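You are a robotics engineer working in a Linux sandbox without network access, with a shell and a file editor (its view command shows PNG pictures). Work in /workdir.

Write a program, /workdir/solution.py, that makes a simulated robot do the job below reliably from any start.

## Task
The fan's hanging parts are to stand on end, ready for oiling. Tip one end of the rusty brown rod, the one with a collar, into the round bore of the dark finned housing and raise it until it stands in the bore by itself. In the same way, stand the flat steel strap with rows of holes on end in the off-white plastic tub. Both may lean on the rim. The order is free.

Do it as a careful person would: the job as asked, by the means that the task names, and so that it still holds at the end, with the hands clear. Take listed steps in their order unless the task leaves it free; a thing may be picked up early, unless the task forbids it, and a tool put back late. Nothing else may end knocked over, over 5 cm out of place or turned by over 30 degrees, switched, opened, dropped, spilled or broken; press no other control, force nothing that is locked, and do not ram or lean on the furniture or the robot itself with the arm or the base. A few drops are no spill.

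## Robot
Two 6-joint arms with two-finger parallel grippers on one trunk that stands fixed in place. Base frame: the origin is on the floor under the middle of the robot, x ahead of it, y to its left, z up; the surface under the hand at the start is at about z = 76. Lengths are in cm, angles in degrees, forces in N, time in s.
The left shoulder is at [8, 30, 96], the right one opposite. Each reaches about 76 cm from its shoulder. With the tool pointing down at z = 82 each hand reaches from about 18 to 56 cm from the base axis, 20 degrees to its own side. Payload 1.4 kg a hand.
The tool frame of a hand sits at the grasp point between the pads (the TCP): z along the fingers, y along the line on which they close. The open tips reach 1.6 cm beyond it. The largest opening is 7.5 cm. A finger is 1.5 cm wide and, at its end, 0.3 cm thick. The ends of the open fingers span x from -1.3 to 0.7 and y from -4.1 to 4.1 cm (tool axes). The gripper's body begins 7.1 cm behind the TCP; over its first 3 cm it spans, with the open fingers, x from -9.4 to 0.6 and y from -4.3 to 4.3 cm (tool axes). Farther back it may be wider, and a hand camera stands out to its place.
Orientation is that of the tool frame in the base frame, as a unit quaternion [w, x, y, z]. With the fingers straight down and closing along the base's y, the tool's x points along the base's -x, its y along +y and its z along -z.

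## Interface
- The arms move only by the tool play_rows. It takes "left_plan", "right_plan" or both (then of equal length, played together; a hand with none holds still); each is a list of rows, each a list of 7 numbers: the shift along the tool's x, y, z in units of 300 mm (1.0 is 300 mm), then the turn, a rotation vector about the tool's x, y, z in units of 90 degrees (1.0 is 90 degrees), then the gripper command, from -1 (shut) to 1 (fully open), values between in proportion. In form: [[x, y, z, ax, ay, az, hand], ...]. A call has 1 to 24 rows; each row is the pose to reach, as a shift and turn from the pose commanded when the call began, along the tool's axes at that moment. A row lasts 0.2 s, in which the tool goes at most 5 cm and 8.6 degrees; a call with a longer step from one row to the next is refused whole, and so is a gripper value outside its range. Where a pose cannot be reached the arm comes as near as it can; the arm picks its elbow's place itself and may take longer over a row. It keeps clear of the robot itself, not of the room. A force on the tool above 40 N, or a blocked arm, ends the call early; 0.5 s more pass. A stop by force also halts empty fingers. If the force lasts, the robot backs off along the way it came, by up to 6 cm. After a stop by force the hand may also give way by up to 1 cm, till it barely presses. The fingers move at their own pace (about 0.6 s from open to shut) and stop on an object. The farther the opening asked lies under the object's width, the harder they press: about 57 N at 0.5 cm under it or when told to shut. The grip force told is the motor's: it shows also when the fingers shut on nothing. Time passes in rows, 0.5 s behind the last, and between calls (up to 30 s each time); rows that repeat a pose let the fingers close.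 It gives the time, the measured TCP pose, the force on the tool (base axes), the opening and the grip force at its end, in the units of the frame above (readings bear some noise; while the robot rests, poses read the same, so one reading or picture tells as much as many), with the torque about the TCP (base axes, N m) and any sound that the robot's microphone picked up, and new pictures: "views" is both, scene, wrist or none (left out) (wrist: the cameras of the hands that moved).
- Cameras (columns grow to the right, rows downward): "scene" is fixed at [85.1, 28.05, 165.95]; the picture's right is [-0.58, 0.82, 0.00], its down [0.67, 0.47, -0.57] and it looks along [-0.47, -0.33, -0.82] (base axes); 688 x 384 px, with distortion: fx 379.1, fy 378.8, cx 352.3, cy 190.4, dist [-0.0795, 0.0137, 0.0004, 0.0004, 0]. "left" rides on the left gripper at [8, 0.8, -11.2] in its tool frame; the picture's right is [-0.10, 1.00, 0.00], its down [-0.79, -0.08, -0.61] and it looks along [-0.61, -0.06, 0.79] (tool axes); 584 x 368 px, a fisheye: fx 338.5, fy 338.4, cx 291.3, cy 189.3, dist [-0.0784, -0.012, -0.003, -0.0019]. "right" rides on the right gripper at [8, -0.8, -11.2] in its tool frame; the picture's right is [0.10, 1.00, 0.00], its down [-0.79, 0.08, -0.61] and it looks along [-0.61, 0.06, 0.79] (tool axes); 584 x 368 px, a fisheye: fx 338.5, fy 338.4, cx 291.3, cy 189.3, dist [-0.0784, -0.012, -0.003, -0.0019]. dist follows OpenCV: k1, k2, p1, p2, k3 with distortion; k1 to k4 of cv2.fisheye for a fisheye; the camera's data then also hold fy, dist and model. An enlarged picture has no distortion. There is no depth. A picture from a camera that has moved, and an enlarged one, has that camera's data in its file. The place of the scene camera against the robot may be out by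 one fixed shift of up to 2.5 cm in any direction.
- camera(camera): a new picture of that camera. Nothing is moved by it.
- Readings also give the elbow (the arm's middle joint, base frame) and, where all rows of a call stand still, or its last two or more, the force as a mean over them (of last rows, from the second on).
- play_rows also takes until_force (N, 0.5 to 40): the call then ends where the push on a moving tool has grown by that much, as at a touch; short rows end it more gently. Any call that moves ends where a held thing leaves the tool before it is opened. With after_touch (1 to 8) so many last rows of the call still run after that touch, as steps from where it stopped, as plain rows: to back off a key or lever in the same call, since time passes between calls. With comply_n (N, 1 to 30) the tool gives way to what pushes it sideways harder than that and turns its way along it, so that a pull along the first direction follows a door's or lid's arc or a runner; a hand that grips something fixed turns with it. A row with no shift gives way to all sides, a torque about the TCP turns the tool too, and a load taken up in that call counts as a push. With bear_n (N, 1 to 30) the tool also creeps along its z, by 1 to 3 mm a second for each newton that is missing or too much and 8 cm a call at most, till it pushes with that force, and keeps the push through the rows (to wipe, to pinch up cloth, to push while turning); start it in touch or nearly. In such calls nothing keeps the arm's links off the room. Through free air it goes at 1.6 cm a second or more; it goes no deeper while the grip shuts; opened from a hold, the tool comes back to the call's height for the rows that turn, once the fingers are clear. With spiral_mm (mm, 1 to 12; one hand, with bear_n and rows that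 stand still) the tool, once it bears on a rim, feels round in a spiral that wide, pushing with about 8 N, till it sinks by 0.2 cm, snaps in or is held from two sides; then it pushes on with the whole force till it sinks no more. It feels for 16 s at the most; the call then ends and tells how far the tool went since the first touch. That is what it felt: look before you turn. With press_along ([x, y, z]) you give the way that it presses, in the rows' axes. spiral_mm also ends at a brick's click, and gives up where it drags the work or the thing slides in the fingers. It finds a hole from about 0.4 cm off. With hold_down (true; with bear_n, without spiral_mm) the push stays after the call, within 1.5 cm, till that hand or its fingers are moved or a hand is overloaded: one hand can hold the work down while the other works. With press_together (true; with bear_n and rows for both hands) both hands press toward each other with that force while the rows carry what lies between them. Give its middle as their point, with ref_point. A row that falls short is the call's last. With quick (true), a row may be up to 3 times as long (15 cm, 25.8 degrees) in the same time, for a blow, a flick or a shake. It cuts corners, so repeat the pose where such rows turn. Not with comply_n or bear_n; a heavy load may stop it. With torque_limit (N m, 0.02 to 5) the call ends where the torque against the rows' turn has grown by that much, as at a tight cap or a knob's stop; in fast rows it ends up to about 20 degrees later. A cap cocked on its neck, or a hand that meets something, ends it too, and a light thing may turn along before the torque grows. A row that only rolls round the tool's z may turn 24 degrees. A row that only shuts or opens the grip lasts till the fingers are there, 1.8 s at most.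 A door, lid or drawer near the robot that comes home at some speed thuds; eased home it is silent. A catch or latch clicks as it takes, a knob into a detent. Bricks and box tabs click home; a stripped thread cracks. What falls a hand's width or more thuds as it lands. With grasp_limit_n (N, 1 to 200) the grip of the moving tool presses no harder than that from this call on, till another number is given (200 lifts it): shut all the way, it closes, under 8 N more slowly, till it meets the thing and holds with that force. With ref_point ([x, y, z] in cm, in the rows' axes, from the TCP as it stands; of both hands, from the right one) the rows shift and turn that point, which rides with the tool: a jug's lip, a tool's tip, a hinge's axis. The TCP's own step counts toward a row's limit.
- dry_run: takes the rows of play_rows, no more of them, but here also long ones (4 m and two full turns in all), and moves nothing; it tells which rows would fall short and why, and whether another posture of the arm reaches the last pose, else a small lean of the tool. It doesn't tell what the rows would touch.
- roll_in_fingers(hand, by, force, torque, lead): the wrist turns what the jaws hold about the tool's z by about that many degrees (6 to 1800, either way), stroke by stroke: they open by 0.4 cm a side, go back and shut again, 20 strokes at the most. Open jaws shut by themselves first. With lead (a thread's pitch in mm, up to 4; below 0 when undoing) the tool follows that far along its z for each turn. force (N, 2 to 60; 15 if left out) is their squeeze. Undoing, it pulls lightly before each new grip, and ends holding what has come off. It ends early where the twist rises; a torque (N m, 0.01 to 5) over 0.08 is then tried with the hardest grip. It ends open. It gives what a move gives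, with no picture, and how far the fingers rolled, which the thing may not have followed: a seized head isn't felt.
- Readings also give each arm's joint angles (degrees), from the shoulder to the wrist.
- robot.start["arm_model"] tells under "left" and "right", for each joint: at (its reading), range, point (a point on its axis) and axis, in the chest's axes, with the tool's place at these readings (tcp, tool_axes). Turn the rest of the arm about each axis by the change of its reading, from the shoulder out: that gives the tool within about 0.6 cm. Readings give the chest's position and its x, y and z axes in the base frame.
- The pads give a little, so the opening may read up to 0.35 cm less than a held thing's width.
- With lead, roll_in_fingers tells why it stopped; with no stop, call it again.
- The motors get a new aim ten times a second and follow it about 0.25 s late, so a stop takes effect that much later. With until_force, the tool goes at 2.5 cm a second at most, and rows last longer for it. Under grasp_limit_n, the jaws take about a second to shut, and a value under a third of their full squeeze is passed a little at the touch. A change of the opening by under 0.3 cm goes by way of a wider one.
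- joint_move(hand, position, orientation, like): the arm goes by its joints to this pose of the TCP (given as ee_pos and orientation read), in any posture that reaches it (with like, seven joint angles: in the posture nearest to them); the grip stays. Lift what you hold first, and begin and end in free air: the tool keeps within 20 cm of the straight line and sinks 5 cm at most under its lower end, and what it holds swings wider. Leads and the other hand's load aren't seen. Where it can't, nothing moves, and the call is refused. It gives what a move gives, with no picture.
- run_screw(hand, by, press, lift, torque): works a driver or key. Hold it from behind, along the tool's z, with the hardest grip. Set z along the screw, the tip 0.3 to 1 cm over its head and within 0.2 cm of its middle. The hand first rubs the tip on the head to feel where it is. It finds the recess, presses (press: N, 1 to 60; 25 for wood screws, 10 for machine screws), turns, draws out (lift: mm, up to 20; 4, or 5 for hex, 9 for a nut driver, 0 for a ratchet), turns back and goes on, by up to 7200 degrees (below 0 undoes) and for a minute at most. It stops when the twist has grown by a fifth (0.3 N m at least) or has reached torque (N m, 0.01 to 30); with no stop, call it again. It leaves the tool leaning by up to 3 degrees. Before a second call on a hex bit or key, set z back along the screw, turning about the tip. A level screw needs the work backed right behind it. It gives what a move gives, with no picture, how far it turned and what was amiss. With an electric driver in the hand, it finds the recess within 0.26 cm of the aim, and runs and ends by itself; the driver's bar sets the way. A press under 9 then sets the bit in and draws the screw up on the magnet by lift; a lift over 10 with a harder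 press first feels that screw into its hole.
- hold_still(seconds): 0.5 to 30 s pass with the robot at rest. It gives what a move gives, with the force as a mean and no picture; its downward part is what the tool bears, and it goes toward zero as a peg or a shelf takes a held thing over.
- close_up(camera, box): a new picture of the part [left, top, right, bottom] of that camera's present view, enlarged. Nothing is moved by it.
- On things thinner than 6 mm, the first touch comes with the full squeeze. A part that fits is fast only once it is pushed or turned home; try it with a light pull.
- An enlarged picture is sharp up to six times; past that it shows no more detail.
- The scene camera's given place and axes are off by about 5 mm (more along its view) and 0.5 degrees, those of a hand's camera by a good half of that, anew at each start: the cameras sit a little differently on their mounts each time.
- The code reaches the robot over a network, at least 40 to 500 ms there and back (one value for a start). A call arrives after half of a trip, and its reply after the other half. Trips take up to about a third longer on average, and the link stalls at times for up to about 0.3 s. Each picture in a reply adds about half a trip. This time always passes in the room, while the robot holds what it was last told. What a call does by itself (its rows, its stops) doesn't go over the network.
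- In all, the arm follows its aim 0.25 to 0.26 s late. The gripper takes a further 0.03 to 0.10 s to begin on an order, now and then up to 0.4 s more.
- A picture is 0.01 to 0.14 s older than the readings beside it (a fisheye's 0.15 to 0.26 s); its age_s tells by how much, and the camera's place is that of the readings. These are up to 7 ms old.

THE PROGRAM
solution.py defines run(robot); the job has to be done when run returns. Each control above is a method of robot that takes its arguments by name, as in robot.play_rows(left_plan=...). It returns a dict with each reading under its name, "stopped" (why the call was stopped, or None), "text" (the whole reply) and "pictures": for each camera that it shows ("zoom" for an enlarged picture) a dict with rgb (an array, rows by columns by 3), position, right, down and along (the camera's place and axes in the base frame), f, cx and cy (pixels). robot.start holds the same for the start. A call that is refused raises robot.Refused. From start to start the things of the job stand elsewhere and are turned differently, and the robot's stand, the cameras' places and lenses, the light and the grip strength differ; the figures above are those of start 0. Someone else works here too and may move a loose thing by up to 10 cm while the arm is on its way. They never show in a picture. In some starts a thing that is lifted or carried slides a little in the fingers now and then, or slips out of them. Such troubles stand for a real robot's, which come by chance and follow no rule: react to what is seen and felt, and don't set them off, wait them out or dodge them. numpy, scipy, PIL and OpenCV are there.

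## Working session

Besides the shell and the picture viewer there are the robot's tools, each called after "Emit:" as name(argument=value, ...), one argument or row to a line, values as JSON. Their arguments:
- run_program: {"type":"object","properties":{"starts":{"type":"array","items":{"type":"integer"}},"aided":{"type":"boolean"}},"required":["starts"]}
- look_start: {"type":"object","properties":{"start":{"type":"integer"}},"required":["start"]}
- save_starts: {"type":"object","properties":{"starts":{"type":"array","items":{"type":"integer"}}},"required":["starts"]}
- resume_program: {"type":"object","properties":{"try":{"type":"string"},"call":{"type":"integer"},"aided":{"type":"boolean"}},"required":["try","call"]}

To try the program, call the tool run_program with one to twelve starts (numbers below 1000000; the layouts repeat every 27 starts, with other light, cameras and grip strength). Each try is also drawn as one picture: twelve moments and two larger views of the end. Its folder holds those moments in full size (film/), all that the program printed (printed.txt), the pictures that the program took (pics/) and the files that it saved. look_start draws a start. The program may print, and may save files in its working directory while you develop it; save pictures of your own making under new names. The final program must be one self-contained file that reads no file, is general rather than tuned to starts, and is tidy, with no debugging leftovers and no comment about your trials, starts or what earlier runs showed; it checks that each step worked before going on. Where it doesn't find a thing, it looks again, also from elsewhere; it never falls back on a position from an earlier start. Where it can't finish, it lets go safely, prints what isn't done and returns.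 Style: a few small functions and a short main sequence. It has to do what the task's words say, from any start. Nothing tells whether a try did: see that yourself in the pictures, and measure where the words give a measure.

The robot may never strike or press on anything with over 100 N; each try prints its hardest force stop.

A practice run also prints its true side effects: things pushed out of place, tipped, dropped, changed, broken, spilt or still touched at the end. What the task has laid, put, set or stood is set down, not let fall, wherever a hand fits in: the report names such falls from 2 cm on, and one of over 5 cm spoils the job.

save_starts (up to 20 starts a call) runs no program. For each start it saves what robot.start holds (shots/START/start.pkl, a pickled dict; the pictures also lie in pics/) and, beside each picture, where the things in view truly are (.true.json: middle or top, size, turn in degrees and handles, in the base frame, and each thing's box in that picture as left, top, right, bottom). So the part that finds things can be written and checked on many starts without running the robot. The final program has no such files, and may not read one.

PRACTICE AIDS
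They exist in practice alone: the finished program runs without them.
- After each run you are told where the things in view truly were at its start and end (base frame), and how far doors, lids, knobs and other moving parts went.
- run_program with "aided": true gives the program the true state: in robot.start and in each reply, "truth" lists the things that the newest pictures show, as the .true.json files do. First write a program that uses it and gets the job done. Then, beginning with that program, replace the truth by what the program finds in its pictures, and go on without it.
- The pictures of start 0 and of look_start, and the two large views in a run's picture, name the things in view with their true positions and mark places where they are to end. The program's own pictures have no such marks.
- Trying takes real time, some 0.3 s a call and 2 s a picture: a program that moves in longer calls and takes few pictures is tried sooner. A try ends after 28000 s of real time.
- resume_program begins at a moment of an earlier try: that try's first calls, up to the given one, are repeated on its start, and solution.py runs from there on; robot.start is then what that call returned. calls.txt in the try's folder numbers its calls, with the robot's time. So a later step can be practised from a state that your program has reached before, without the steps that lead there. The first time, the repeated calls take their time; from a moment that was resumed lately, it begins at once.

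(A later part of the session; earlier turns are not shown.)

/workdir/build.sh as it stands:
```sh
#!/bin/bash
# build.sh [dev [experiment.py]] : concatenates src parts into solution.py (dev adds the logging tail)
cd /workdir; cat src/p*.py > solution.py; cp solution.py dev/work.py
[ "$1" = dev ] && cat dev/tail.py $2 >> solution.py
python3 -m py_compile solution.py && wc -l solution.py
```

```bash
cd /workdir; cat src/p2*.py src/p3*.py
```

```text
# ---------------------------------------------------------------- pictures

WORKSPACE = np.array([[-5.0, 100.0], [-90.0, 90.0]])


def plane(bounds, step, z):
    return grid(*(np.arange(low, high, step) for low, high in bounds), [z])[:, :, 0]


def square(half):
    return np.array([[-half, half]] * 2, float)


def blur(image, weight, sigma):
    """Gaussian mean of the image over the weighted pixels."""
    weight = weight.astype(np.float32)
    return cv2.GaussianBlur(image * weight, (0, 0), sigma) / (cv2.GaussianBlur(weight, (0, 0), sigma) + 1e-5)


class View:
    """A picture with its camera. Colours are relative to the bench top, and NaN where the robot is in the way."""

    def __init__(self, camera, picture, arms):
        self.camera, self.picture = camera, picture
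        self.q = arms[camera].angles() if camera in arms else None
        self.given = shift(*picture["position"])
        self.given[:3, :3] = np.transpose([picture["right"], picture["down"], picture["along"]])
        self.pose = self.given
        self.colour = picture["rgb"].astype(np.float32)
        self.colour[self.hidden(arms)] = np.nan
        seen = self.sample(plane(WORKSPACE, 1.0, TABLE)).reshape(-1, 3)
        seen = seen[np.isfinite(seen[:, 0])]
        seen = seen[np.argsort(seen.sum(1))] if len(seen) > 20 else np.full((20, 3), np.nan)
        self.colour /= np.median(seen[int(0.6 * len(seen)):int(0.95 * len(seen))], 0) + 1

    def project(self, points):
        """Pixels of points in the base frame; NaN for those far off the camera's axis."""
        x, y, z = np.tensordot(self.pose[:3, :3], points - origin(self.pose), (0, -1)).astype(np.float32)
        off_axis = np.hypot(x, y) + 1e-9
        angle = np.arctan2(off_axis, z)
        angle = np.where(angle < 1.3, angle, np.nan)
        lens = self.picture
        radius, terms = (angle, 4) if lens.get("model") == "fisheye" else (np.tan(angle), 2)
        bulge = np.polyval(np.float32([1, *lens.get("dist", ())[:terms]])[::-1], radius * radius)
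        scale = lens["f"] * radius * bulge / off_axis
        return np.stack([x * scale + lens["cx"], y * scale + lens["cy"]], -1)

    def hidden(self, arms):
        """Mask of the pixels that show the robot or lie outside the lens's circle."""
        parts = [box(*PLINTH, 12), box(*COLUMN, 12)]
        for arm in arms.values():
            parts += arm_parts(arm.hand, arm.angles(), arm.read("gripper_width"))
        mask = np.zeros(self.colour.shape[:2], np.uint8)
        for part in parts:
            pixels = self.project(part)
            pixels = pixels[np.isfinite(pixels[:, 0])].astype(np.int32)
            if len(pixels) > 2 and norm(part.mean(0) - origin(self.pose)) > 5:
                cv2.fillConvexPoly(mask, cv2.convexHull(pixels), 1)
        if self.q is not None:
            rows, columns = np.indices(mask.shape)
            mask[np.hypot(columns - self.picture["cx"], rows - self.picture["cy"]) > 305] = 1
        return cv2.dilate(mask, np.ones((11, 11))) > 0

    def sample(self, points, image=None):
        """Colours seen along the lines of sight through a 2-D array of points."""
        pixels = np.nan_to_num(self.project(points), nan=-9).astype(np.float32)
        image = self.colour if image is None else image
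        return cv2.remap(image, pixels, None, cv2.INTER_LINEAR, borderValue=(np.nan,) * 4)

    def bare(self):
        """1 where the picture shows the smooth, light bench top, 0 where something else, NaN where the robot."""
        grey = np.log(np.nan_to_num(self.colour.mean(-1)) + 0.1)
        smooth = np.abs(cv2.GaussianBlur(grey, (0, 0), 1) - cv2.GaussianBlur(grey, (0, 0), 3)) < 0.07
        light = likeness(cv2.GaussianBlur(self.colour, (3, 3), 0), BENCH) > 0.5
        return cv2.morphologyEx(np.float32(smooth & light), cv2.MORPH_OPEN, np.ones((7, 7))) + 0 * self.colour[..., 0]

    def find_marks(self):
        """Scratches and stains of the bench top: their directions from the camera, and descriptors."""
        coarse = plane(WORKSPACE, 2.0, TABLE)
        near = coarse[np.isfinite(self.sample(coarse)[..., 0]) & (norm(coarse - origin(self.pose), axis=-1) < self.picture["f"] / 5)]
        self.rays, self.marks = np.zeros((0, 3)), np.zeros((0, 128), np.float32)
        if len(near) < 20:
            return
        points = plane(np.c_[near.min(0), near.max(0)][:2], 0.12, TABLE)
        grey = np.nan_to_num(self.sample(points).mean(-1))
        light = cv2.erode(np.uint8(grey > 0.55), np.ones((5, 5)))
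        grey = np.log(grey + 0.1)
        detail = np.clip(128 + 1500.0 * light * (blur(grey, light, 1.2) - blur(grey, light, 10)), 0, 255)
        keys, marks = cv2.SIFT_create(2500, contrastThreshold=0.015).detectAndCompute(np.uint8(detail), light)
        if keys:
            places = points[0, 0] + 0.12 * np.array([(key.pt[1], key.pt[0], 0) for key in keys])
            self.rays = apply(inv(self.pose), places)
            self.marks = np.sqrt(marks / marks.sum(1, keepdims=True))


def on_table(poses, rays):
    """Where rays, given in their cameras' frames, meet the bench top."""
    way = np.einsum("...ij,...j->...i", poses[..., :3, :3], rays)
    return (origin(poses) + way * (TABLE - poses[..., 2, 3:]) / way[..., 2:])[..., :2]


def common_marks(a, b, gate):
    """Pairs of rays along which two views see the same marks of the bench top, at most the gate apart."""
    if min(len(a.rays), len(b.rays)) < 20 or norm(origin(a.pose) - origin(b.pose)) < 4 * gate:
        return []
    at_a, at_b = on_table(a.pose, a.rays), on_table(b.pose, b.rays)
    shared = np.flatnonzero(KDTree(at_b).query(at_a)[0] < 2)
    apart = cdist(at_a[shared], at_b)
    alike = np.where(apart < 7, a.marks[shared] @ b.marks.T, 0)
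    rows, j = np.arange(len(shared)), alike.argmax(1)
    first, alike[rows, j] = alike[rows, j], 0
    sure = (1 - first < 0.64 * (1 - alike.max(1))) & (apart[rows, j] < gate)
    i, j = shared[sure], j[sure]
    if len(set(j)) < 15:
        return []
    agree = cv2.findHomography(at_a[i], at_b[j], cv2.RANSAC, 0.3)[1].ravel() > 0
    i, j = i[agree], j[agree]
    if len(set(j)) < 15 or abs(at_a[i].std(0).sum() / at_b[j].std(0).sum() - 1) > 0.15:
        return []
    return list(zip(a.rays[i], b.rays[j]))[::1 + len(i) // 30]


def adjust(views, matches):
    """Correct the cameras' poses so that matched marks coincide. Returns each arm's joint errors."""
    handheld = {hand: [n for n, view in enumerate(views) if view.camera == hand] for hand in SIDE}
    q = {hand: np.array([views[n].q for n in handheld[hand]]) for hand in SIDE}
    mounts = {hand: inv(forward(hand, q[hand])) @ [views[n].given for n in handheld[hand]] for hand in SIDE}
    scene = [n for n, view in enumerate(views) if view.camera == "scene"]
    first, second, rays_a, rays_b = (np.array([match[k] for match in matches]) for k in range(4))
    spread = np.array([[1.2] * 3 + [0.4] * 3] + [[0.2] * 3 + [0.25] * 3] * 2 + [[1.3] * 6] * 2 + [[0.4] * 6] * sum(map(len, q.values())))

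    def unpack(x):
        x = x.reshape(-1, 6) * spread
        poses = np.array([view.given for view in views])
        poses[scene] = poses[scene] @ to_pose(x[0])
        own = dict(zip(SIDE, np.split(x[5:], [len(q["left"])])))
        for k, hand in enumerate(SIDE):
            poses[handheld[hand]] = forward(hand, q[hand] + x[3 + k] + own[hand]) @ mounts[hand] @ to_pose(x[1 + k])
        return poses, {hand: (x[3 + k], own[hand][-1]) for k, hand in enumerate(SIDE)}

    def misfit(x):
        poses = unpack(x)[0]
        gaps = (on_table(poses[first], rays_a) - on_table(poses[second], rays_b)).ravel() / 0.2
        return np.r_[x, gaps / (1 + gaps**2) ** 0.25]

    x = np.zeros(spread.size)
    poses, errors = unpack(least_squares(misfit, x, method="lm", max_nfev=7 * len(x)).x if matches else x)
    for view, pose in zip(views, poses):
        view.pose = pose
    return errors


# ---------------------------------------------------------------- finding things

@dataclass(frozen=True)
class Thing:
    """A thing's outline (a rounded rectangle at height z) and its ranges of lightness, warmth and redness."""
    name: str
    half_length: float
    half_width: float
    rounding: float
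    z: float
    colour: tuple
    mass: float = 0.0
    depth: float = 0.0
    wall: float = 0.0

    def distance(self, points):
        """Signed distance from the outline, in the thing's own frame."""
        over = np.abs(points[..., :2]) - (self.half_length, self.half_width) + self.rounding
        return norm(np.maximum(over, 0), axis=-1) + np.minimum(over.max(-1), 0) - self.rounding


ROD = Thing("rod", 15.2, 1.2, 0, TABLE + 1.4, ((0.0, 0.55), (0.2, 0.8), (0.04, 0.2)), mass=0.5)
STRAP = Thing("strap", 7.0, 2.2, 0, TABLE + 0.4, ((0.2, 0.85), (0.05, 0.3), (-0.05, 0.04)), mass=0.15)
HOUSING = Thing("housing", 5.0, 5.0, 5.0, TABLE + 13.5, ((-1, 0.32), (0.12, 0.7), (0.0, 0.15)), depth=13.5, wall=2.7)
TUB = Thing("tub", 5.2, 5.2, 5.2, TABLE + 8.7, ((0.15, 1.4), (0.08, 0.45), (-0.12, 0.015)), depth=8.3, wall=0.3)
BENCH = ((0.6, 1.6), (-0.12, 0.22), (-0.06, 0.04))
VESSEL = {STRAP: TUB, ROD: HOUSING}


def tints(colour):
    red, green, blue = np.moveaxis(np.log(colour + 0.05), -1, 0)
    return colour.mean(-1), red - blue, (red + blue) / 2 - green


def likeness(colour, ranges):
    """1 for colours well within the ranges, 0 for those well outside."""
    within = [np.minimum(tint - low, high - tint) / soft for tint, (low, high), soft in zip(tints(colour), ranges, (0.12, 0.08, 0.025))]
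    return np.clip(np.min(within, 0) + 0.5, 0, 1)


def evidence(views, thing, points, step, lowest):
    """Over a plane of points, averaged over the views: seen at all, the thing's colour, and the lie of edges."""
    normal = np.cross(points[1, 0] - points[0, 0], points[0, 1] - points[0, 0]) / step**2
    total = np.zeros((4,) + points.shape[:2], np.float32)
    for view in views:
        if np.isnan(view.sample(points[::6, ::6])).all():
            continue
        sight = points - origin(view.pose)
        colour = view.sample(points)
        colour[(np.abs(sight @ normal) < 0.3 * norm(sight, axis=-1)) | (points[..., 2] < lowest)] = np.nan
        grey, warmth, _ = tints(colour)
        slopes = [np.gradient(cv2.GaussianBlur(tint, (5, 5), 0.18 / step), step) for tint in (np.log(grey + 0.1), 3 * warmth)]
        doubled = np.array([(dx + 1j * dy) ** 2 for dx, dy in slopes])
        edge = doubled.sum(0) * (np.abs(doubled).sum(0) + 0.04) ** -1
        total += np.nan_to_num([np.isfinite(grey), likeness(colour, thing.colour), edge.real, edge.imag])
    return total / np.maximum(total[0], 1)


def best_fit(views, thing, frame, bounds, step, turns, prior, lowest=0):
    """How well (1 at best) and where the outline fits best in the frame's plane. The prior scores places."""
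    margin = step * np.ceil((thing.half_length + 2.5) / step)
    points = apply(frame, plane(bounds + (-margin, margin), step, 0))
    seen, like, edge_cos, edge_sin = evidence(views, thing, points, step, lowest)
    patch = plane(square(margin) + (0, step / 2), step, 0)
    inner = (slice(len(patch) // 2, -(len(patch) // 2)),) * 2
    bonus = prior(points[inner])
    fits = []
    for turn in [0] if thing.rounding else turns:
        distance = thing.distance(apply(spin("z", -turn), patch))
        dx, dy = np.gradient(distance, step)
        inside, outside, rim = (k / k.sum() for k in (distance < -0.2, np.abs(distance - 1.5) < 0.7, np.exp(-(distance / 0.25) ** 2)))
        contrast = inside - (0.1 if thing.rounding else 0.5) * outside
        layers = [(seen, inside), (like, contrast), (edge_cos, rim * (dx**2 - dy**2)), (edge_sin, rim * 2 * dx * dy)]
        shown, filled, *edges = (cv2.filter2D(image, -1, kernel)[inner] for image, kernel in layers)
        score = (filled + (sum(edges) - shown) / 2) / (0.25 + 0.75 * shown) + bonus
        pose = frame @ spin("z", turn)
        pose[:3, 3] = points[inner].reshape(-1, 3)[score.argmax()]
        fits.append((score.max(), pose))
    return max(fits, key=lambda fit: fit[0])


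def nearness(pose, weight):
    return lambda points: -weight * norm(points - origin(pose), axis=-1)


def find(views, thing, frame, bounds, prior):
    """The pose of a thing lying or standing on the bench, or None."""
    score, pose = best_fit(views, thing, frame, bounds, 0.35, np.arange(-90, 90, 4), prior)
    score, pose = best_fit(views, thing, pose, square(1.5), 0.12, np.arange(-4, 4.1), nearness(pose, 0.004))
    return pose if score > 0.45 else None


def collar_first(views, pose):
    """The rod's pose with x toward its lighter, warmer collar."""
    spots = apply(pose, grid([-12.7, -7, 7, 12.7], np.linspace(-0.7, 0.7, 8), [0])[:, :, 0])
    votes = 0
    for view in views:
        grey, warmth, _ = tints(view.sample(spots).mean(1))
        glow = np.log(grey + 0.05) + 2 * warmth
        votes += np.nan_to_num(np.clip(glow[[0, 3]] - glow[[1, 2]] - 0.25, -0.3, 0.3)) @ (-1, 1)
    return pose if votes >= 0 else pose @ spin("z", 180)


def swung(view, thing, grip):
    """By what angle a held thing's foot has sunk about the grip, a frame between the pads; told by the taper of its sides."""
    grey = cv2.GaussianBlur(np.log(view.picture["rgb"].mean(-1, dtype=np.float32) + 10), (1, 5), 0)
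    step = np.abs(np.roll(grey, 1, 1) - np.roll(grey, -1, 1))
    step /= step + 0.08
    along, widths = np.linspace(1.5, 6, 24), 0
    lines = grid(*[np.arange(0.55, 1.3, 0.007) * thing.half_width] * 2).reshape(-1, 2)
    for side in (1, -1):
        outermost = step - (np.roll(step, 3 * side, 1) + np.roll(step, 5 * side, 1)) / 2
        points = apply(grip, origin(shift(along, side * np.linspace(*lines.T, len(along), axis=1))))
        widths = widths + lines[np.nansum(view.sample(points, outermost), 1).argmax()]
    eye = origin(inv(grip) @ view.pose)
    near, far = eye + (origin(shift(along[[0, -1]])) - eye) * 2 * thing.half_width / widths[:, None]
    x, _, z = far - (near + (0, 0, -0.4)) / 2
    return np.degrees(np.arctan2(-z, x))
```

```bash
cd /workdir; cat src/p4*.py src/p5*.py
```

```text
# ---------------------------------------------------------------- what is known of the bench

CELL = 0.5


def lookout(hand, outward, roll=0):
    """Joint angles from which the hand's camera overlooks the bench; with a roll it looks back from farther out."""
    shoulder = 20 if roll else -5
    return np.array([SIDE[hand] * outward, shoulder, 91 - shoulder, 83, 0, SIDE[hand] * roll])


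def lookup(chart, points):
    index = ((points[..., :2] - WORKSPACE[:, 0]) / CELL + 0.5).astype(int)
    return chart[index[..., 0].clip(0, chart.shape[0] - 1), index[..., 1].clip(0, chart.shape[1] - 1)]


def box_distance(bounds, points):
    over = np.abs(points - bounds.mean(1)) - np.ptp(bounds, axis=1) / 2
    return norm(np.maximum(over, 0), axis=-1) + np.minimum(over.max(-1), 0)


def body_distance(thing, pose, points):
    """Distance from a thing's body; a vessel's reaches from its rim down to the bench."""
    local = (points - origin(pose)) @ pose[:3, :3]
    if thing in VESSEL:
        return box_distance(np.outer([thing.half_length, thing.half_width, thing.z - TABLE], [-1, 1]), local)
    return post_distance(thing.half_width + thing.wall, 0, local)


def post_distance(radius, top, points):
    beside, above = norm(points[..., :2], axis=-1) - radius, points[..., 2] - top
    return np.hypot(np.maximum(beside, 0), np.maximum(above, 0)) + np.minimum(np.maximum(beside, above), 0)


class World:
    """The arms, the places of the job's things and a chart of everything else."""

    def __init__(self, robot):
        self.robot = robot
        self.arms = {hand: Arm(robot, hand) for hand in SIDE}
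        self.errors = {hand: np.zeros(6) for hand in SIDE}
        self.scene = View("scene", robot.start["pictures"]["scene"], self.arms)
        self.views, self.matches, self.places, self.stood, self.failed = [], [], {}, set(), []
        self.ceiling = np.zeros(plane(WORKSPACE, CELL, 0).shape[:2])
        self.off_bench = self.free = self.ceiling

    def snap(self, hand):
        return View(hand, self.robot.camera(camera=hand)["pictures"][hand], self.arms)

    def zoom(self, corners):
        """A list with an enlarged scene picture that holds the given pixels; empty if they are out of view."""
        low, high = np.nan_to_num([corners.min(0), corners.max(0)]).clip(0, self.scene.colour.shape[1::-1]).astype(int)
        if min(high - low) < 20:
            return []
        view = View("scene", self.robot.close_up(camera="scene", box=[*low.tolist(), *high.tolist()])["pictures"]["zoom"], self.arms)
        view.pose = self.scene.pose
        return [view]

    def zoom_on(self, pose, radius):
        return self.zoom(self.scene.project(origin(pose) + circle(radius, 12)))

    def tiles(self):
        """Enlarged scene pictures of all that the arms could reach."""
        reach = plane(WORKSPACE, 3, TABLE).reshape(-1, 3)
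        pixels = self.scene.project(reach[(reach[:, 0] > 10) & (norm(reach[:, :2], axis=1) < 85)])
        size = np.array(self.scene.colour.shape[1::-1]) / 3
        boxes = [np.array([corner - 0.04, corner + 1.04]) * size for corner in grid(range(3), range(3)).reshape(-1, 2)]
        return [view for low, high in boxes if ((pixels > low) & (pixels < high)).all(1).sum() > 12 for view in self.zoom(np.array([low, high]))]

    def register(self, views, rough=False):
        """Tie new views to the known ones, and so learn where the cameras and the hands truly are."""
        known = len(self.views)
        for view in views:
            if view.q is not None:
                view.pose = forward(view.camera, view.q + self.errors[view.camera]) @ inv(forward(view.camera, view.q)) @ view.given
            view.find_marks()
        self.views += views
        pairs = [(n, m, a, b) for (m, b), (n, a) in itertools.combinations(enumerate(self.views), 2) if n >= known and m < 24]
        if rough:
            adjust(self.views, [(n, m, *rays) for n, m, a, b in pairs if (a.q is None) != (b.q is None) for rays in common_marks(a, b, 7)])
        self.matches += [(n, m, *rays) for n, m, a, b in pairs for rays in common_marks(a, b, 2)]
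        for hand, (steady, latest) in adjust(self.views + [self.scene], self.matches).items():
            self.errors[hand] = steady
            self.arms[hand].error = steady + latest * (views[-1].camera == hand)

    def outline_bench(self):
        """Chart the distance from the stretch of bench whose marks were matched."""
        marks = [(on_table(self.views[n].pose, a), on_table(self.views[m].pose, b)) for n, m, a, b in self.matches]
        marks = np.array([a for a, b in marks if norm(a - b) < 0.2])
        beyond = np.ones(self.ceiling.shape, np.uint8)
        if len(marks):
            cv2.fillConvexPoly(beyond, cv2.convexHull(np.int32((marks - WORKSPACE[:, 0]) / CELL)[:, ::-1].copy()), 0)
            self.off_bench = ndimage.distance_transform_edt(beyond) * CELL

    def chart(self, views):
        """Carve away all space through which some view sees bare bench; other things may stand in what is left."""
        points = plane(WORKSPACE, CELL, TABLE)
        masks = [view.bare() for view in views]
        solid, heights = np.ones(points.shape[:2], bool), np.zeros(points.shape[:2])
        for height in range(19):
            seen = np.array([view.sample(points + (0, 0, height), mask) for view, mask in zip(views, masks)])
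            if height == 0:
                free = (seen >= 0.5).sum(0) > (seen < 0.5).sum(0)
            solid &= (seen < 0.5).any(0) & ~(seen >= 0.5).any(0)
            heights += solid
        for thing, pose in self.places.items():
            beside = thing.distance(apply(inv(pose), points))
            if thing is HOUSING:
                heights[beside < 7] = heights[beside < 7].clip(0, 10)
            else:
                own = beside < (2 if thing is ROD else 1.2)
                heights[own], free[own] = 0, True
        heights[box_distance(PLINTH, points + (0, 0, 7)) < 5] = 0
        cone = -2.5 * norm(plane(square(3) + (0, CELL), CELL, 0), axis=-1)
        self.ceiling = ndimage.grey_dilation(np.where(heights > 0, TABLE + heights + 0.5, TABLE - 20), structure=cone)
        patches = ndimage.label(free & (self.off_bench < 1))[0]
        bench = patches == 1 + np.bincount(patches.ravel(), minlength=2)[1:].argmax()
        self.free = ndimage.distance_transform_edt(ndimage.binary_closing(bench)) * CELL

    def room(self, points, but=(), over_bench=False):
        """Distances from what is surely there (the robot's trunk, the job's things) and from what the chart only suspects."""
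        sure = [box_distance(part, points) for part in (PLINTH, COLUMN)] + [points[..., 2] - TABLE] * over_bench
        sure += [body_distance(thing, pose, points) for thing, pose in self.places.items() if thing not in but]
        for thing in self.stood:
            sure.append(post_distance(4 + thing.half_length / 2.2, 2 * thing.half_length - VESSEL[thing].depth, points - origin(self.places[VESSEL[thing]])))
        return np.min(sure, 0), (points[..., 2] - lookup(self.ceiling, points)) / 1.5


# ---------------------------------------------------------------- planning

HOVER = 8.0
IMPOSSIBLE = 100.0
HANDOVER = 6.0


@dataclass
class Grasp:
    """A way to hold a thing. In the hand, the thing's x axis points to its foot, on the camera's side."""
    thing: Thing
    hand: str
    turned: int             # 180 if the foot is the lying thing's other end
    offset: float           # from the thing's middle to the fingertips, away from the foot
    flat: np.ndarray        # the tool's pose in the thing's frame as it is taken
    cost: float
    for_standing: bool
    swing: float = 0.0      # how far the foot has since sunk about the grip

    def on(self, place):
        return place @ spin("z", self.turned) @ self.flat

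    @property
    def tool(self):
        return shift(x=-self.offset) @ spin("y", -self.swing) @ shift(x=self.offset) @ self.flat


@dataclass
class Stand:
    """How a held thing goes into its vessel: tipped in at one tilt and raised to another on the way down."""
    thing: Thing
    facing: float           # bearing of the hand from the thing
    leaning: float          # bearing toward which the top leans
    entry_tilt: float
    tilt: float

    def pose(self, vessel, height):
        """The thing's pose with its foot so high over the vessel's floor."""
        depth = VESSEL[self.thing].depth
        share = np.clip(height / (depth + 1), 0, 1)
        aside = -0.35 * depth * np.tan(np.radians(self.tilt)) * (1 - share)
        foot = shift(*origin(vessel)) @ spin("z", self.leaning) @ shift(x=aside, z=height - depth)
        lean = spin("y", self.tilt + (self.entry_tilt - self.tilt) * share**2)
        return foot @ lean @ spin("z", self.facing - self.leaning) @ spin("y", 90) @ shift(x=-self.thing.half_length)


def opening(thing):
    return min(2 * thing.half_width + 3, 7.0)


def spine(thing):
    """Points that span a thing, in its frame."""
    return grid(np.linspace(-1, 1, 9) * thing.half_length, np.array([-1, 1]) * thing.half_width, [0]).reshape(-1, 3)


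def heading(pose):
    return np.degrees(np.arctan2(pose[..., 1, 0], pose[..., 0, 0]))


def strain(room, wanted, needed=-np.inf):
    return (np.clip(wanted - room, 0, 3 * wanted) / wanted) ** 2 + IMPOSSIBLE * (room < needed)


def arm_room(world, hand, q, width, but, over_bench):
    """Least distances of hand and forearm from what is surely there and from what is suspected."""
    _, elbow, forearm, wrist, tool = links(hand, q)
    joints = np.stack([origin(wrist), origin(forearm), origin(elbow + forearm) / 2], -2)
    points = np.concatenate([apply(tool, np.concatenate(hand_parts(width))), joints], -2)
    girth = np.r_[np.zeros(points.shape[-2] - 3), 4.5, 4.5, 4.5]
    return [(room - girth).min(-1) for room in world.room(points, but, over_bench)]


def hand_cost(world, hand, tools, width, but, reach=0.5, over_bench=False):
    """How awkward tool poses are: near the arm's limits, or near something."""
    q, spare = inverse(hand, tools)
    cost = 3 * strain(spare, reach + 3, reach) + (q[..., 4] / 90) ** 2
    ok = cost < IMPOSSIBLE
    sure, suspected = arm_room(world, hand, q[ok], width, but, over_bench)
    cost[ok] += 6 * strain(sure, 3, 0.6) + 3 * strain(suspected, 2.5)
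    return cost


def travel_cost(world, arm, q):
    """How unfit postures are for passing through with what the hand holds."""
    carried, tools = [arm.load.thing] if arm.load else [], forward(arm.hand, q)
    rooms = np.array(arm_room(world, arm.hand, q, arm.opening, carried, True))
    if arm.load:
        rooms = np.minimum(rooms, np.min(world.room(apply(tools @ inv(arm.load.tool), spine(arm.load.thing)), carried, True), -1))
    return 4 * strain(rooms[0], 8, 1.5) + 2 * strain(rooms[1], 6) + strain(inverse(arm.hand, tools)[1], 2)


def route(world, arm, goal):
    """Stations in joint space that take the arm and its load to the goal by the best of many ways."""
    chance = np.random.default_rng(0)
    detours = chance.normal(0, 1, (200, 1, 6)) + chance.normal(0, 0.5, (200, 2, 6))
    detours *= np.linspace(0, 1, 200)[:, None, None] * (10, 25, 25, 30, 10, 15)
    knots = np.linspace(arm.angles() + arm.error, goal, 4) + np.pad(detours, ((0, 0), (1, 1), (0, 0)))
    knots[:, 1:3] = knots[:, 1:3].clip(JOINT_LOW + 6, JOINT_HIGH - 6)
    q = np.linspace(knots[:, :-1], knots[:, 1:], 8, axis=2)
    steps = norm(np.diff(origin(forward(arm.hand, q)), axis=2), axis=-1) + norm(np.diff(q, axis=2), axis=-1) / 5
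    costs = (travel_cost(world, arm, (q[:, :, 1:] + q[:, :, :-1]) / 2) + 0.15) * steps
    return knots[costs.sum((1, 2)).argmin(), 1:]


def vantage(world, arm, point, avoid=None):
    """A tool pose from which the hand's camera sees a point past the fingers, and not from the bearing to avoid."""
    bearing, slope, distance, side = grid(np.arange(0, 360, 15), (20, 35, 50, 62), (28, 36, 46, 58), (-25, 25)).reshape(-1, 4).T
    eye = shift(*point) @ spin("z", bearing) @ spin("y", slope) @ shift(z=distance) @ spin("y", 180)
    tools = eye @ spin("z", 180) @ spin("x", side) @ spin("y", 30) @ shift(x=-8, z=11.2)
    q, spare = inverse(arm.hand, tools)
    costs = travel_cost(world, arm, q) + strain(spare, 3, 1) + (distance / 50) ** 2 + (slope / 80) ** 2 + norm(q - arm.angles(), axis=1) / 200
    if avoid is not None:
        costs += 1 + np.cos(np.radians(bearing - avoid))
    return tools[costs.argmin()], bearing[costs.argmin()]


def grasps(world, thing):
    """All the ways in which a hand might take a lying thing; those that have failed cost more."""
    if thing is ROD:
        ways = itertools.product(SIDE, (0, 180), (-10, -6, -1.5, 1, 3, 5, 7, 10), (-22, -10, 0, 12, 24), (-35, -18, 0, 18, 35))
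    else:
        ways = itertools.product(SIDE, (0, 180), (-4, 0, 3.5, 4.7), (-20, -10, 0, 12, 22, 30), (0,))
    for hand, turned, offset, pitch, side in ways:
        tips = shift(x=-offset, z=TABLE - thing.z + 1.2 * abs(np.tan(np.radians(side))) + abs(pitch) / 60)
        flat = tips @ spin("x", 180 + side) @ spin("y", pitch) @ shift(*-FINGERTIP)
        if thing is ROD:
            cost = (pitch / 35) ** 2 + (side / 15) ** 2 + ((offset + (-1.4 if turned else 1.4)) / 3.5) ** 2
        else:
            cost = (pitch / 22) ** 2 + (offset / 4.7) ** 4
        cost += 2 * world.failed.count((thing, hand, turned, offset))
        yield Grasp(thing, hand, turned, offset, flat, cost, 0 < offset < 8 and not side and (thing is STRAP or not turned))


def grasp_cost(world, grasp, places):
    tools = grasp.on(places)
    both = np.stack([tools, tools @ shift(z=-HOVER)])
    return hand_cost(world, grasp.hand, both, opening(grasp.thing), [grasp.thing]).max(0) + grasp.cost


def best_stand(world, grasp):
    """The cheapest way to stand the thing up from this grasp, and its cost."""
    thing = grasp.thing
    vessel, depth = world.places[VESSEL[thing]], VESSEL[thing].depth
    x, y, _ = arm_base(grasp.hand) - origin(vessel)
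    leans, tilts = (range(0, 360, 45), ((9, 9), (22, 9))) if thing is ROD else ((0, 180), ((11, 11), (24, 11), (24, 22)))
    facings = np.degrees(np.arctan2(y, x)) + np.arange(-90, 91, 10)
    choices = np.array([(facing, facing + lean, *tilt) for facing, lean, tilt in itertools.product(facings, leans, tilts)]).T
    stands = Stand(thing, *choices)
    path = np.stack([stands.pose(vessel, height) for height in (depth + 5, depth / 2, 0)]) @ grasp.tool
    costs = hand_cost(world, grasp.hand, np.r_[path, path[-1:] @ shift(z=-9)], 2 * thing.half_width + 2, [thing], 1.5, True)
    costs = costs.max(0) + costs.mean(0) / 2 + (stands.entry_tilt / 40) ** 2 + (stands.tilt / 35) ** 2
    return costs.min(), Stand(thing, *choices[:, costs.argmin()])


def apart(thing, pose, other):
    return norm(apply(pose, spine(thing)) - apply(other, spine(thing)), axis=1).max()


def pinned(thing, poses):
    """Whether the thing lies too close to the plinth to be lifted."""
    over = apply(poses, spine(thing))
    over[..., 2] = PLINTH[2].mean()
    return box_distance(PLINTH, over).min(-1) < 2


def between(start, end, share):
    """Poses on the bench that lead from one to another."""
    turn = (heading(end) - heading(start) + 180) % 360 - 180
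    place = origin(start) + np.multiply.outer(share, origin(end) - origin(start))
    return shift(*np.moveaxis(place, -1, 0)) @ spin("z", heading(start) + np.multiply.outer(share, turn))


def spots(world, thing):
    """Poses on bare bench, clear of everything, where the thing could be put down; many are near where it lies."""
    now, chance = world.places[thing], np.random.default_rng(0)
    far = shift(*chance.uniform((15, -60), (62, 60), (4000, 2)).T, thing.z) @ spin("z", chance.uniform(0, 360, 4000))
    near = shift(*chance.normal(0, 9, (2, 1500))) @ now @ spin("z", chance.normal(0, 25, 1500))
    picks = []
    for poses, count in ((far, 300), (near, 120)):
        points = apply(poses, spine(thing))
        clear = (lookup(world.free, points).min(1) > 2) & (world.room(points, [thing])[0].min(1) > 3.5) & ~pinned(thing, poses)
        picks.append(poses[clear][:count])
    return np.concatenate(picks)


def slide_cost(world, thing, ends):
    """How awkward it is to slide the thing straight to these poses."""
    points = apply(between(world.places[thing], ends, np.linspace(0.15, 1, 8)), spine(thing))
    sure, suspected = world.room(points, [thing])
    return (6 * strain(sure.min((0, 2)), 1.5, 0.3) + 4 * strain(suspected.min(2), 1).mean(0)
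            + norm(np.diff(points, axis=0), axis=-1).sum(0).max(1) / 8)


def resting_place(world, grasp):
    """A spot, near where the thing was taken, on which the hand can well lay it down again."""
    places = spots(world, grasp.thing)
    return places[np.argmin(grasp_cost(world, grasp, places) + norm(origin(places) - origin(world.places[grasp.thing]), axis=1) / 20)]


def plan(world, thing):
    """The next move for a lying thing: a grasp, and a better spot to put it, or None if it can be stood up at once."""
    now, options = world.places[thing], list(grasps(world, thing))
    stuck = pinned(thing, now)
    finish = np.array([best_stand(world, grasp)[0] if grasp.for_standing else np.inf for grasp in options])
    take = np.array([grasp_cost(world, grasp, now[None])[0] for grasp in options])
    cost, best, spot = np.inf if stuck else np.min(take + finish), np.argmin(take + finish), None
    if cost > HANDOVER + finish.min() + 1:
        places = spots(world, thing)
        useful = (finish < min(finish.min() + 4, IMPOSSIBLE)) | (take < min(take.min() + 4, IMPOSSIBLE)) | [grasp.cost < 0.2 for grasp in options]
        hold = np.array([grasp_cost(world, grasp, places) if use else np.full(len(places), np.inf) for grasp, use in zip(options, useful)])
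        rest = (hold + finish[:, None]).min(0)
        rest = np.minimum(rest, (hold + HANDOVER + (hold + rest).min(1, keepdims=True)).min(0))
        way = slide_cost(world, thing, places) if stuck else norm(origin(places) - origin(now), axis=1) / 40
        total = take[:, None] + HANDOVER + way + hold + rest
        if total.min() < cost:
            best, index = np.unravel_index(total.argmin(), total.shape)
            cost, spot = total.min(), places[index]
    if cost >= IMPOSSIBLE:
        raise Trouble(f"no way is seen to take the {thing.name} to the {VESSEL[thing].name}")
    return options[best], spot
```

```bash
cd /workdir; cat src/p6*.py dev/tail.py
```

```text
# ---------------------------------------------------------------- looking

LOOKOUTS = ((-5, 0), (-50, 0), (-15, -110), (5, 110), (40, 0))
PARKED = 85


def go(world, arm, tool):
    """Swing to a tool pose through free air; the other arm gets out of the way first."""
    for other in world.arms.values():
        if other is not arm:
            park(world, other)
    arm.swing(route(world, arm, inverse(arm.hand, tool)[0]))


def park(world, arm):
    if np.abs(arm.angles() - lookout(arm.hand, PARKED)).max() > 10:
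        arm.swing(route(world, arm, lookout(arm.hand, PARKED)))


def survey(world, turn):
    """Look over the bench with all cameras, find the job's things and chart the rest."""
    views = []
    for arm in world.arms.values():
        for q in [lookout(arm.hand, outward + turn, roll) for outward, roll in LOOKOUTS] + [lookout(arm.hand, PARKED)]:
            if arm_room(world, arm.hand, q, OPEN, (), True)[0] > 4:
                arm.opening = 0.4
                arm.swing(route(world, arm, q))
                views.append(world.snap(arm.hand))
    views += world.tiles()
    world.views, world.matches = [], []
    world.register(views, rough=True)
    world.outline_bench()
    for thing, vessel in VESSEL.items():
        for wanted in (thing, vessel) if thing not in world.stood else ():
            pose = find(views, wanted, shift(z=wanted.z), WORKSPACE, lambda points: -1.0 * (lookup(world.off_bench, points) > 14))
            world.places.pop(wanted, None)
            if pose is not None:
                world.places[wanted] = collar_first(views, pose) if wanted is ROD else pose
    world.chart(views)


def look_again(world, thing, arm=None):
    """Look for a thing near its known place with the scene camera, and the arm's. Returns how far it has moved, or None."""
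    known = world.places[thing]
    views = world.zoom_on(known, thing.half_length + 17)
    if arm:
        views.append(world.snap(arm.hand))
        world.register(views)
    pose = find(views, thing, known, square(12), nearness(known, 0.006))
    if pose is not None:
        world.places[thing] = pose
        return apart(thing, pose, known)


def look_at_load(world, arm):
    """Learn from the hand's camera how the load now sits in the fingers. Returns how far it has swung."""
    check_hold(arm)
    load = arm.load
    angle = swung(world.snap(arm.hand), load.thing, arm.reading() @ inv(load.tool) @ shift(x=-load.offset))
    if abs(angle) > 5:
        load.swing += angle
    return abs(angle)


def check_standing(world, arm, thing):
    arm.opening, bearing, views = 0.4, None, []
    for _ in range(2):
        tool, bearing = vantage(world, arm, origin(world.places[VESSEL[thing]]), bearing)
        go(world, arm, tool)
        views.append(world.snap(arm.hand))
    views += world.zoom_on(world.places[VESSEL[thing]], 22)
    world.register(views)
    return standing(views, thing, world.places[VESSEL[thing]])


def standing(views, thing, place):
    return True


# ---------------------------------------------------------------- handling

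def check_hold(arm):
    if not arm.holding():
        raise Trouble(f"the {arm.hand} hand does not hold the {arm.load.thing.name}")


def clearance(load, tool):
    """How high over the bench the load's lowest point is."""
    return apply(tool @ inv(load.tool), spine(load.thing))[:, 2].min() - load.thing.z


def pick(world, arm, grasp):
    """Grip a lying thing. False if it is no longer where the grasp was planned."""
    thing = grasp.thing
    arm.opening = opening(thing)
    go(world, arm, grasp.on(world.places[thing]) @ shift(z=-HOVER))
    for height in (HOVER, HOVER / 2):
        arm.settle(grasp.on(world.places[thing]) @ shift(z=-height))
        moved = look_again(world, thing, arm)
        if moved is None:
            raise Trouble(f"the {thing.name} is no longer seen")
        if moved > 2.5:
            return False
    tool = grasp.on(world.places[thing])
    arm.settle(tool @ shift(z=-HOVER / 2))
    if arm.sink(lambda height: tool @ shift(z=-height), HOVER / 2) > 1.5:
        raise Trouble(f"the fingers met something over the {thing.name}")
    arm.relax(1 - 12 / max(arm.read("contact_force")[2], 12))
    arm.grip(0)
    arm.load = replace(grasp)
    check_hold(arm)
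    return True


def lift(world, arm):
    """Raise the load until all of it is well off the bench."""
    arm.move(shift(z=HOVER + 3) @ arm.pose())
    for _ in range(3):
        look_at_load(world, arm)
        lack = HOVER - clearance(arm.load, arm.pose())
        if lack < 3:
            return
        arm.move(shift(z=lack + 1) @ arm.pose())


def release(arm, width, back):
    arm.relax()
    arm.load = None
    arm.grip(width)
    arm.move(arm.pose() @ shift(z=-back))


def slide(world, arm, spot):
    """Draw the load along the bench."""
    load, start = arm.load, world.places[arm.load.thing]
    level = shift(z=arm.pose()[2, 3] + 0.4 - load.on(start)[2, 3])
    for place in between(start, spot, np.linspace(0, 1, int(apart(load.thing, start, spot) / 2) + 2)):
        arm.move(level @ load.on(place))
    release(arm, opening(load.thing), HOVER)
    world.places[load.thing] = spot


def put_down(world, arm, spot):
    """Carry the load to the spot and lay it on the bench; an end that hangs low touches first and is pushed back up."""
    load, tool = arm.load, arm.load.on(spot)
    height = HOVER - clearance(load, tool)
    go(world, arm, shift(z=height) @ tool)
    arm.settle(shift(z=height) @ tool)
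    check_hold(arm)
    height = arm.sink(lambda height: shift(z=height) @ tool, height)
    if height > 1.2:
        arm.grip(2 * load.thing.half_width - 0.1)
        arm.relax()
        arm.sink(lambda height: shift(z=height) @ tool, arm.pose()[2, 3] - tool[2, 3])
    release(arm, opening(load.thing), HOVER)
    world.places[load.thing] = spot


def hover(world, arm):
    """Bring the load's foot over the vessel, looking until neither has moved. Returns the way in."""
    vessel, glanced = VESSEL[arm.load.thing], False
    for _ in range(5):
        cost, stand = best_stand(world, arm.load)
        if cost >= IMPOSSIBLE:
            break
        go(world, arm, stand.pose(world.places[vessel], vessel.depth + 6) @ arm.load.tool)
        moved, turned = look_again(world, vessel), look_at_load(world, arm)
        if moved is None and not glanced:
            go(world, arm, vantage(world, arm, origin(world.places[vessel]))[0])
            glanced = True
            if look_again(world, vessel, arm) is None:
                raise Trouble(f"the {vessel.name} is no longer seen")
        elif (moved or 0) < 2.5 and turned < 8:
            return stand
    raise Trouble(f"the {arm.load.thing.name} is not brought over the {vessel.name}")


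def insert(world, arm):
    """Tip the load's foot into its vessel, raise it while it goes down to the floor, and let go."""
    thing, stand = arm.load.thing, hover(world, arm)
    vessel = VESSEL[thing]
    top = vessel.depth + 5

    def tool_at(height):
        return stand.pose(world.places[vessel], height) @ arm.load.tool

    arm.settle(tool_at(top))
    try:
        if arm.sink(tool_at, top) > vessel.depth - 3.5:
            raise Trouble(f"the {thing.name} does not go into the {vessel.name}")
    except Trouble:
        for height in np.linspace(top - 6, top + 1, 4) if arm.holding() else ():
            arm.move(tool_at(height))
        raise
    check_hold(arm)
    release(arm, 2 * thing.half_width + 2.4, 12)
    del world.places[thing]
    world.stood.add(thing)


def let_go(world, arm):
    """After trouble: lay back what the hand has raised, open the fingers and draw clear."""
    for _ in range(3):
        try:
            if arm.holding() and arm.pose()[2, 3] > TABLE + 4:
                put_down(world, arm, resting_place(world, arm.load))
            elif arm.load or arm.pose()[2, 3] < TABLE + HOVER:
                release(arm, max(arm.read("gripper_width"), 5), HOVER)
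            return
        except Trouble as trouble:
            print(trouble)


# ---------------------------------------------------------------- the job

def stand_up(world, thing):
    """Move a lying thing about until one hand can take it to its vessel, and stand it there."""
    for needed in (thing, VESSEL[thing]):
        if needed not in world.places:
            raise Trouble(f"the {needed.name} is not found")
    for _ in range(6):
        grasp, spot = plan(world, thing)
        arm = world.arms[grasp.hand]
        world.failed.append((thing, grasp.hand, grasp.turned, grasp.offset))
        if pick(world, arm, grasp):
            if spot is None:
                lift(world, arm)
                insert(world, arm)
                return check_standing(world, arm, thing)
            if pinned(thing, world.places[thing]):
                slide(world, arm, spot)
            else:
                lift(world, arm)
                put_down(world, arm, spot)
        world.failed.pop()
    raise Trouble(f"the {thing.name} could not be brought within reach")


def run(robot):
    world = World(robot)
    for arm in world.arms.values():
        arm.move(shift(z=10) @ arm.pose())
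    survey(world, 0)
    for turn in (12, -12, 6):
        for thing in [thing for thing in VESSEL if thing not in world.stood]:
            try:
                stand_up(world, thing)
            except (Trouble, robot.Refused) as trouble:
                print(trouble)
                for arm in world.arms.values():
                    let_go(world, arm)
                survey(world, turn)
    for arm in world.arms.values():
        park(world, arm)


# ======== development only
import pickle as _pk, time as _time, traceback as _tb, warnings as _wa
_log = open('log.txt', 'w', buffering=1)
np.set_printoptions(suppress=True, linewidth=200, precision=1)
_S = {}
def L(*a): print('%3d %5.0fs' % (_S['r'].n, _S['r'].t), *a, file=_log)
class _Rec:
    def __init__(s, robot): s.r = robot; s.start = robot.start; s.Refused = robot.Refused; s.n = 0; s.t = 0; s.aided = 'truth' in robot.start
    def __getattr__(s, n):
        def f(**k):
            r = getattr(s.r, n)(**k); s.n += 1; s.t = r.get('t', s.t)
            if r.get('stopped'): L('STOPPED', n, r['stopped'])
            else: [L('TEXT', x[:200]) for x in r['text'].split('\n') if any(w in x for w in ('short', 'sound', 'thud', 'heard'))]
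            return r
        return f
_KEY = {'rod': 'down-rod', 'strap': 'strap', 'tub': 'plastic tub', 'housing': 'bore'}
def _truth(thing):
    r = _S['r']
    if not r.aided: return None
    for cam in ('scene', 'left', 'right'):
        for t in r.camera(camera=cam).get('truth', []):
            if _KEY[thing.name] in t['name']: return t
def _ts(thing):
    t = _truth(thing)
    return '' if t is None else f"TRUE {np.array(t.get('centre', t.get('top')))} yaw {t.get('yaw')} tilt {t.get('tilt')} z {t.get('foot_top_z')}"
def _ps(p): return 'None' if p is None else f'{origin(p)} hd {heading(p):.0f} tilt {np.degrees(np.arcsin(-p[2, 0])):.0f}'
def _arm(a): return f"{a.hand[0]} w {a.read('gripper_width'):.2f} g {a.reply[a.hand + '_grasp_force']:.0f} F {np.array(a.reply[a.hand + '_contact_force'])} lag {to_twist(inv(a.aim) @ a.reading())[:3] @ a.aim[:3, :3].T}" + (f" q4 {(a.angles() - inverse(a.hand, a.aim)[0])[3]:.1f}/{sag(a.hand, a.angles(), a.load)[3]:.1f}" if a.load else '')
def _load(a): return '' if not a.load else f'| load {_ps(a.pose() @ inv(a.load.tool))} {_ts(a.load.thing)}'
def _wrap(owner, name, after=None, before=None):
    f = owner[name] if isinstance(owner, dict) else getattr(owner, name)
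    def g(*a, **k):
        if before: before(*a, **k)
        t = _time.process_time(); out = f(*a, **k); _S['dt'] = _time.process_time() - t
        if after: after(out, *a, **k)
        return out
    if isinstance(owner, dict): owner[name] = g
    else: setattr(owner, name, g)
def _gd(g):
    e = Rotation.from_matrix((spin('x', 180) @ g.flat)[:3, :3]).as_euler('XYZ', degrees=True)
    return f'{g.hand[0]} turn{g.turned} off{g.offset} side{e[0]:.0f} pitch{e[1]:.0f}'
def _after_plan(out, w, th):
    g, nx = out
    d = 'STAND' if nx is None else f"{'SLIDE' if pinned(th, w.places[th]) else 'RELAY'} -> {_ps(nx)}"
    L(f"PLAN {th.name} take {grasp_cost(w, g, w.places[th][None])[0] - g.cost:.1f} {_gd(g)} {d} ({_S['dt']:.0f}s)")
def _after_survey(out, w, *a):
    L(f"SURVEY ({_S['dt']:.0f}s) rss {__import__('resource').getrusage(0).ru_maxrss // 1000} errors", w.errors); _snap(w)
    for th, p in w.places.items(): L('   ', th.name, _ps(p), _ts(th))
    _S['k'] = _S.get('k', 0) + 1
    _pk.dump({k: v for k, v in w.__dict__.items() if k not in ('robot', 'arms', 'views', 'scene', 'places', 'stood', 'failed')} | {'places': {t.name: p for t, p in w.places.items()}}, open(f"world{_S['k']}.pkl", 'wb'))
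def _after_fit(out, views, th, frame, bounds, step, *a, **k): _S['score'] = out[0]
_G = globals()
_wrap(_G, 'plan', _after_plan)
_wrap(_G, 'survey', _after_survey)
_wrap(_G, 'best_fit', _after_fit)
_wrap(_G, 'find', lambda out, v, th, f, b, *a: b is WORKSPACE and L(f"    find {th.name} {_S['score']:.2f}"))
_wrap(_G, 'look_again', lambda out, w, th, a=None: L(f"  look {th.name} {_S['score']:.2f} moved {out and round(out, 1)} {_ps(w.places[th])} {'matches %d' % sum(m[0] == len(w.views) - 1 for m in w.matches) if a else ''} {_ts(th)}"))
_wrap(_G, 'hover', lambda st, w, a: L(f'  HOVER face{st.facing:.0f} lean{st.leaning - st.facing:.0f} tilt{st.entry_tilt:.0f}/{st.tilt:.0f} cost {best_stand(w, a.load)[0]:.1f} {_arm(a)}'))
_wrap(_G, 'standing', lambda out, v, th, p: (L(f'  STANDING {out} {_ts(th)} {_ts(VESSEL[th])}'), _pk.dump(([(x.camera, x.picture, x.pose, np.isnan(x.colour[..., 0]), np.nanmedian(x.picture['rgb'] / x.colour, (0, 1))) for x in v], th.name, p), open(f"stand{_S['r'].n}.pkl", 'wb'))))
_wrap(Arm, 'move', lambda out, a, g: _S.setdefault('tr', []).append('%.1f/%.1f/%.0f' % (a.pose()[2, 3] - TABLE, a.reading()[2, 3] - a.aim[2, 3], norm(a.read('contact_force')))))
_wrap(Arm, 'sink', lambda out, a, *r, **k: (L('  trace', *_S['tr'][-7:]), L(f'  sink -> {out:.1f} {_arm(a)} {_load(a)}')), lambda a, *r, **k: (_S.update(tr=[]), a.load and L(f'  before sink {_arm(a)} {_load(a)}')))
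_wrap(Arm, 'grip', lambda out, a, w: w < a.read('gripper_width') - 0.3 and L(f'  grip {_arm(a)}'))
_wrap(_G, 'lift', lambda out, w, a, *r: L(f'  lifted {_arm(a)} {_load(a)}'))
_wrap(_G, 'release', lambda out, a, *r: L(f"  released {_arm(a)} {_ts(_S['th'])}" if _S['th'] else '  released'), lambda a, *r: (_S.update(th=a.load and a.load.thing),))
_wrap(_G, 'swung', lambda out, v, th, g: (L(f'  swung {th.name} {out:.1f}'), _pk.dump((v.picture, v.pose, th.name, g), open(f"held{_S['r'].n}.pkl", 'wb'))))
def print(*a, file=None, _p=print):
    _p(*a, file=file)
    if file is None: L('PRINT', *a)
class _P(_pk.Pickler):
    def persistent_id(s, o):
        if isinstance(o, Thing): return ('thing', o.name.upper())
        if isinstance(o, _Rec): return ('robot', 0)
        if isinstance(o, type) and _G.get(o.__name__) is o and o.__name__ in ('View', 'Arm', 'World', 'Grasp', 'Stand'): return ('class', o.__name__)
        if isinstance(o, np.ndarray) and o.ndim == 3 and o.size > 1e5: return ('blank', o.shape)
class _U(_pk.Unpickler):
    def persistent_load(s, p): return _S['r'] if p[0] == 'robot' else np.zeros(p[1], np.uint8) if p[0] == 'blank' else _G[p[1]]
def _snap(w, *extra): _P(open(f"snap{_S['r'].n}.pkl", 'wb')).dump((w, *extra))
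def _restore(run, n):
    _S['r'].n = n
    return _U(open(f'/workdir/runs/{run}/snap{n}.pkl', 'rb')).load()
_wrap(_G, 'pick', lambda out, w, a, g: out and _snap(w, a, g))
_run = run
def run(robot):
    _S['r'] = robot = _Rec(robot)
    try:
        _run(robot)
    except Exception:
        L(_tb.format_exc())
    L('END rss %d MB' % (__import__('resource').getrusage(0).ru_maxrss / 1000))
```

```bash
cd /workdir; ./build.sh dev; free -m; df -h /workdir | tail -1; du -sh runs; nproc
```

```text
1235 solution.py
               total        used        free      shared  buff/cache   available
Mem:            3987         305        3748          13         115        3682
Swap:              0           0           0
/dev/vda        252G  4.1G   78G   5% /
1.5G	runs
2
```

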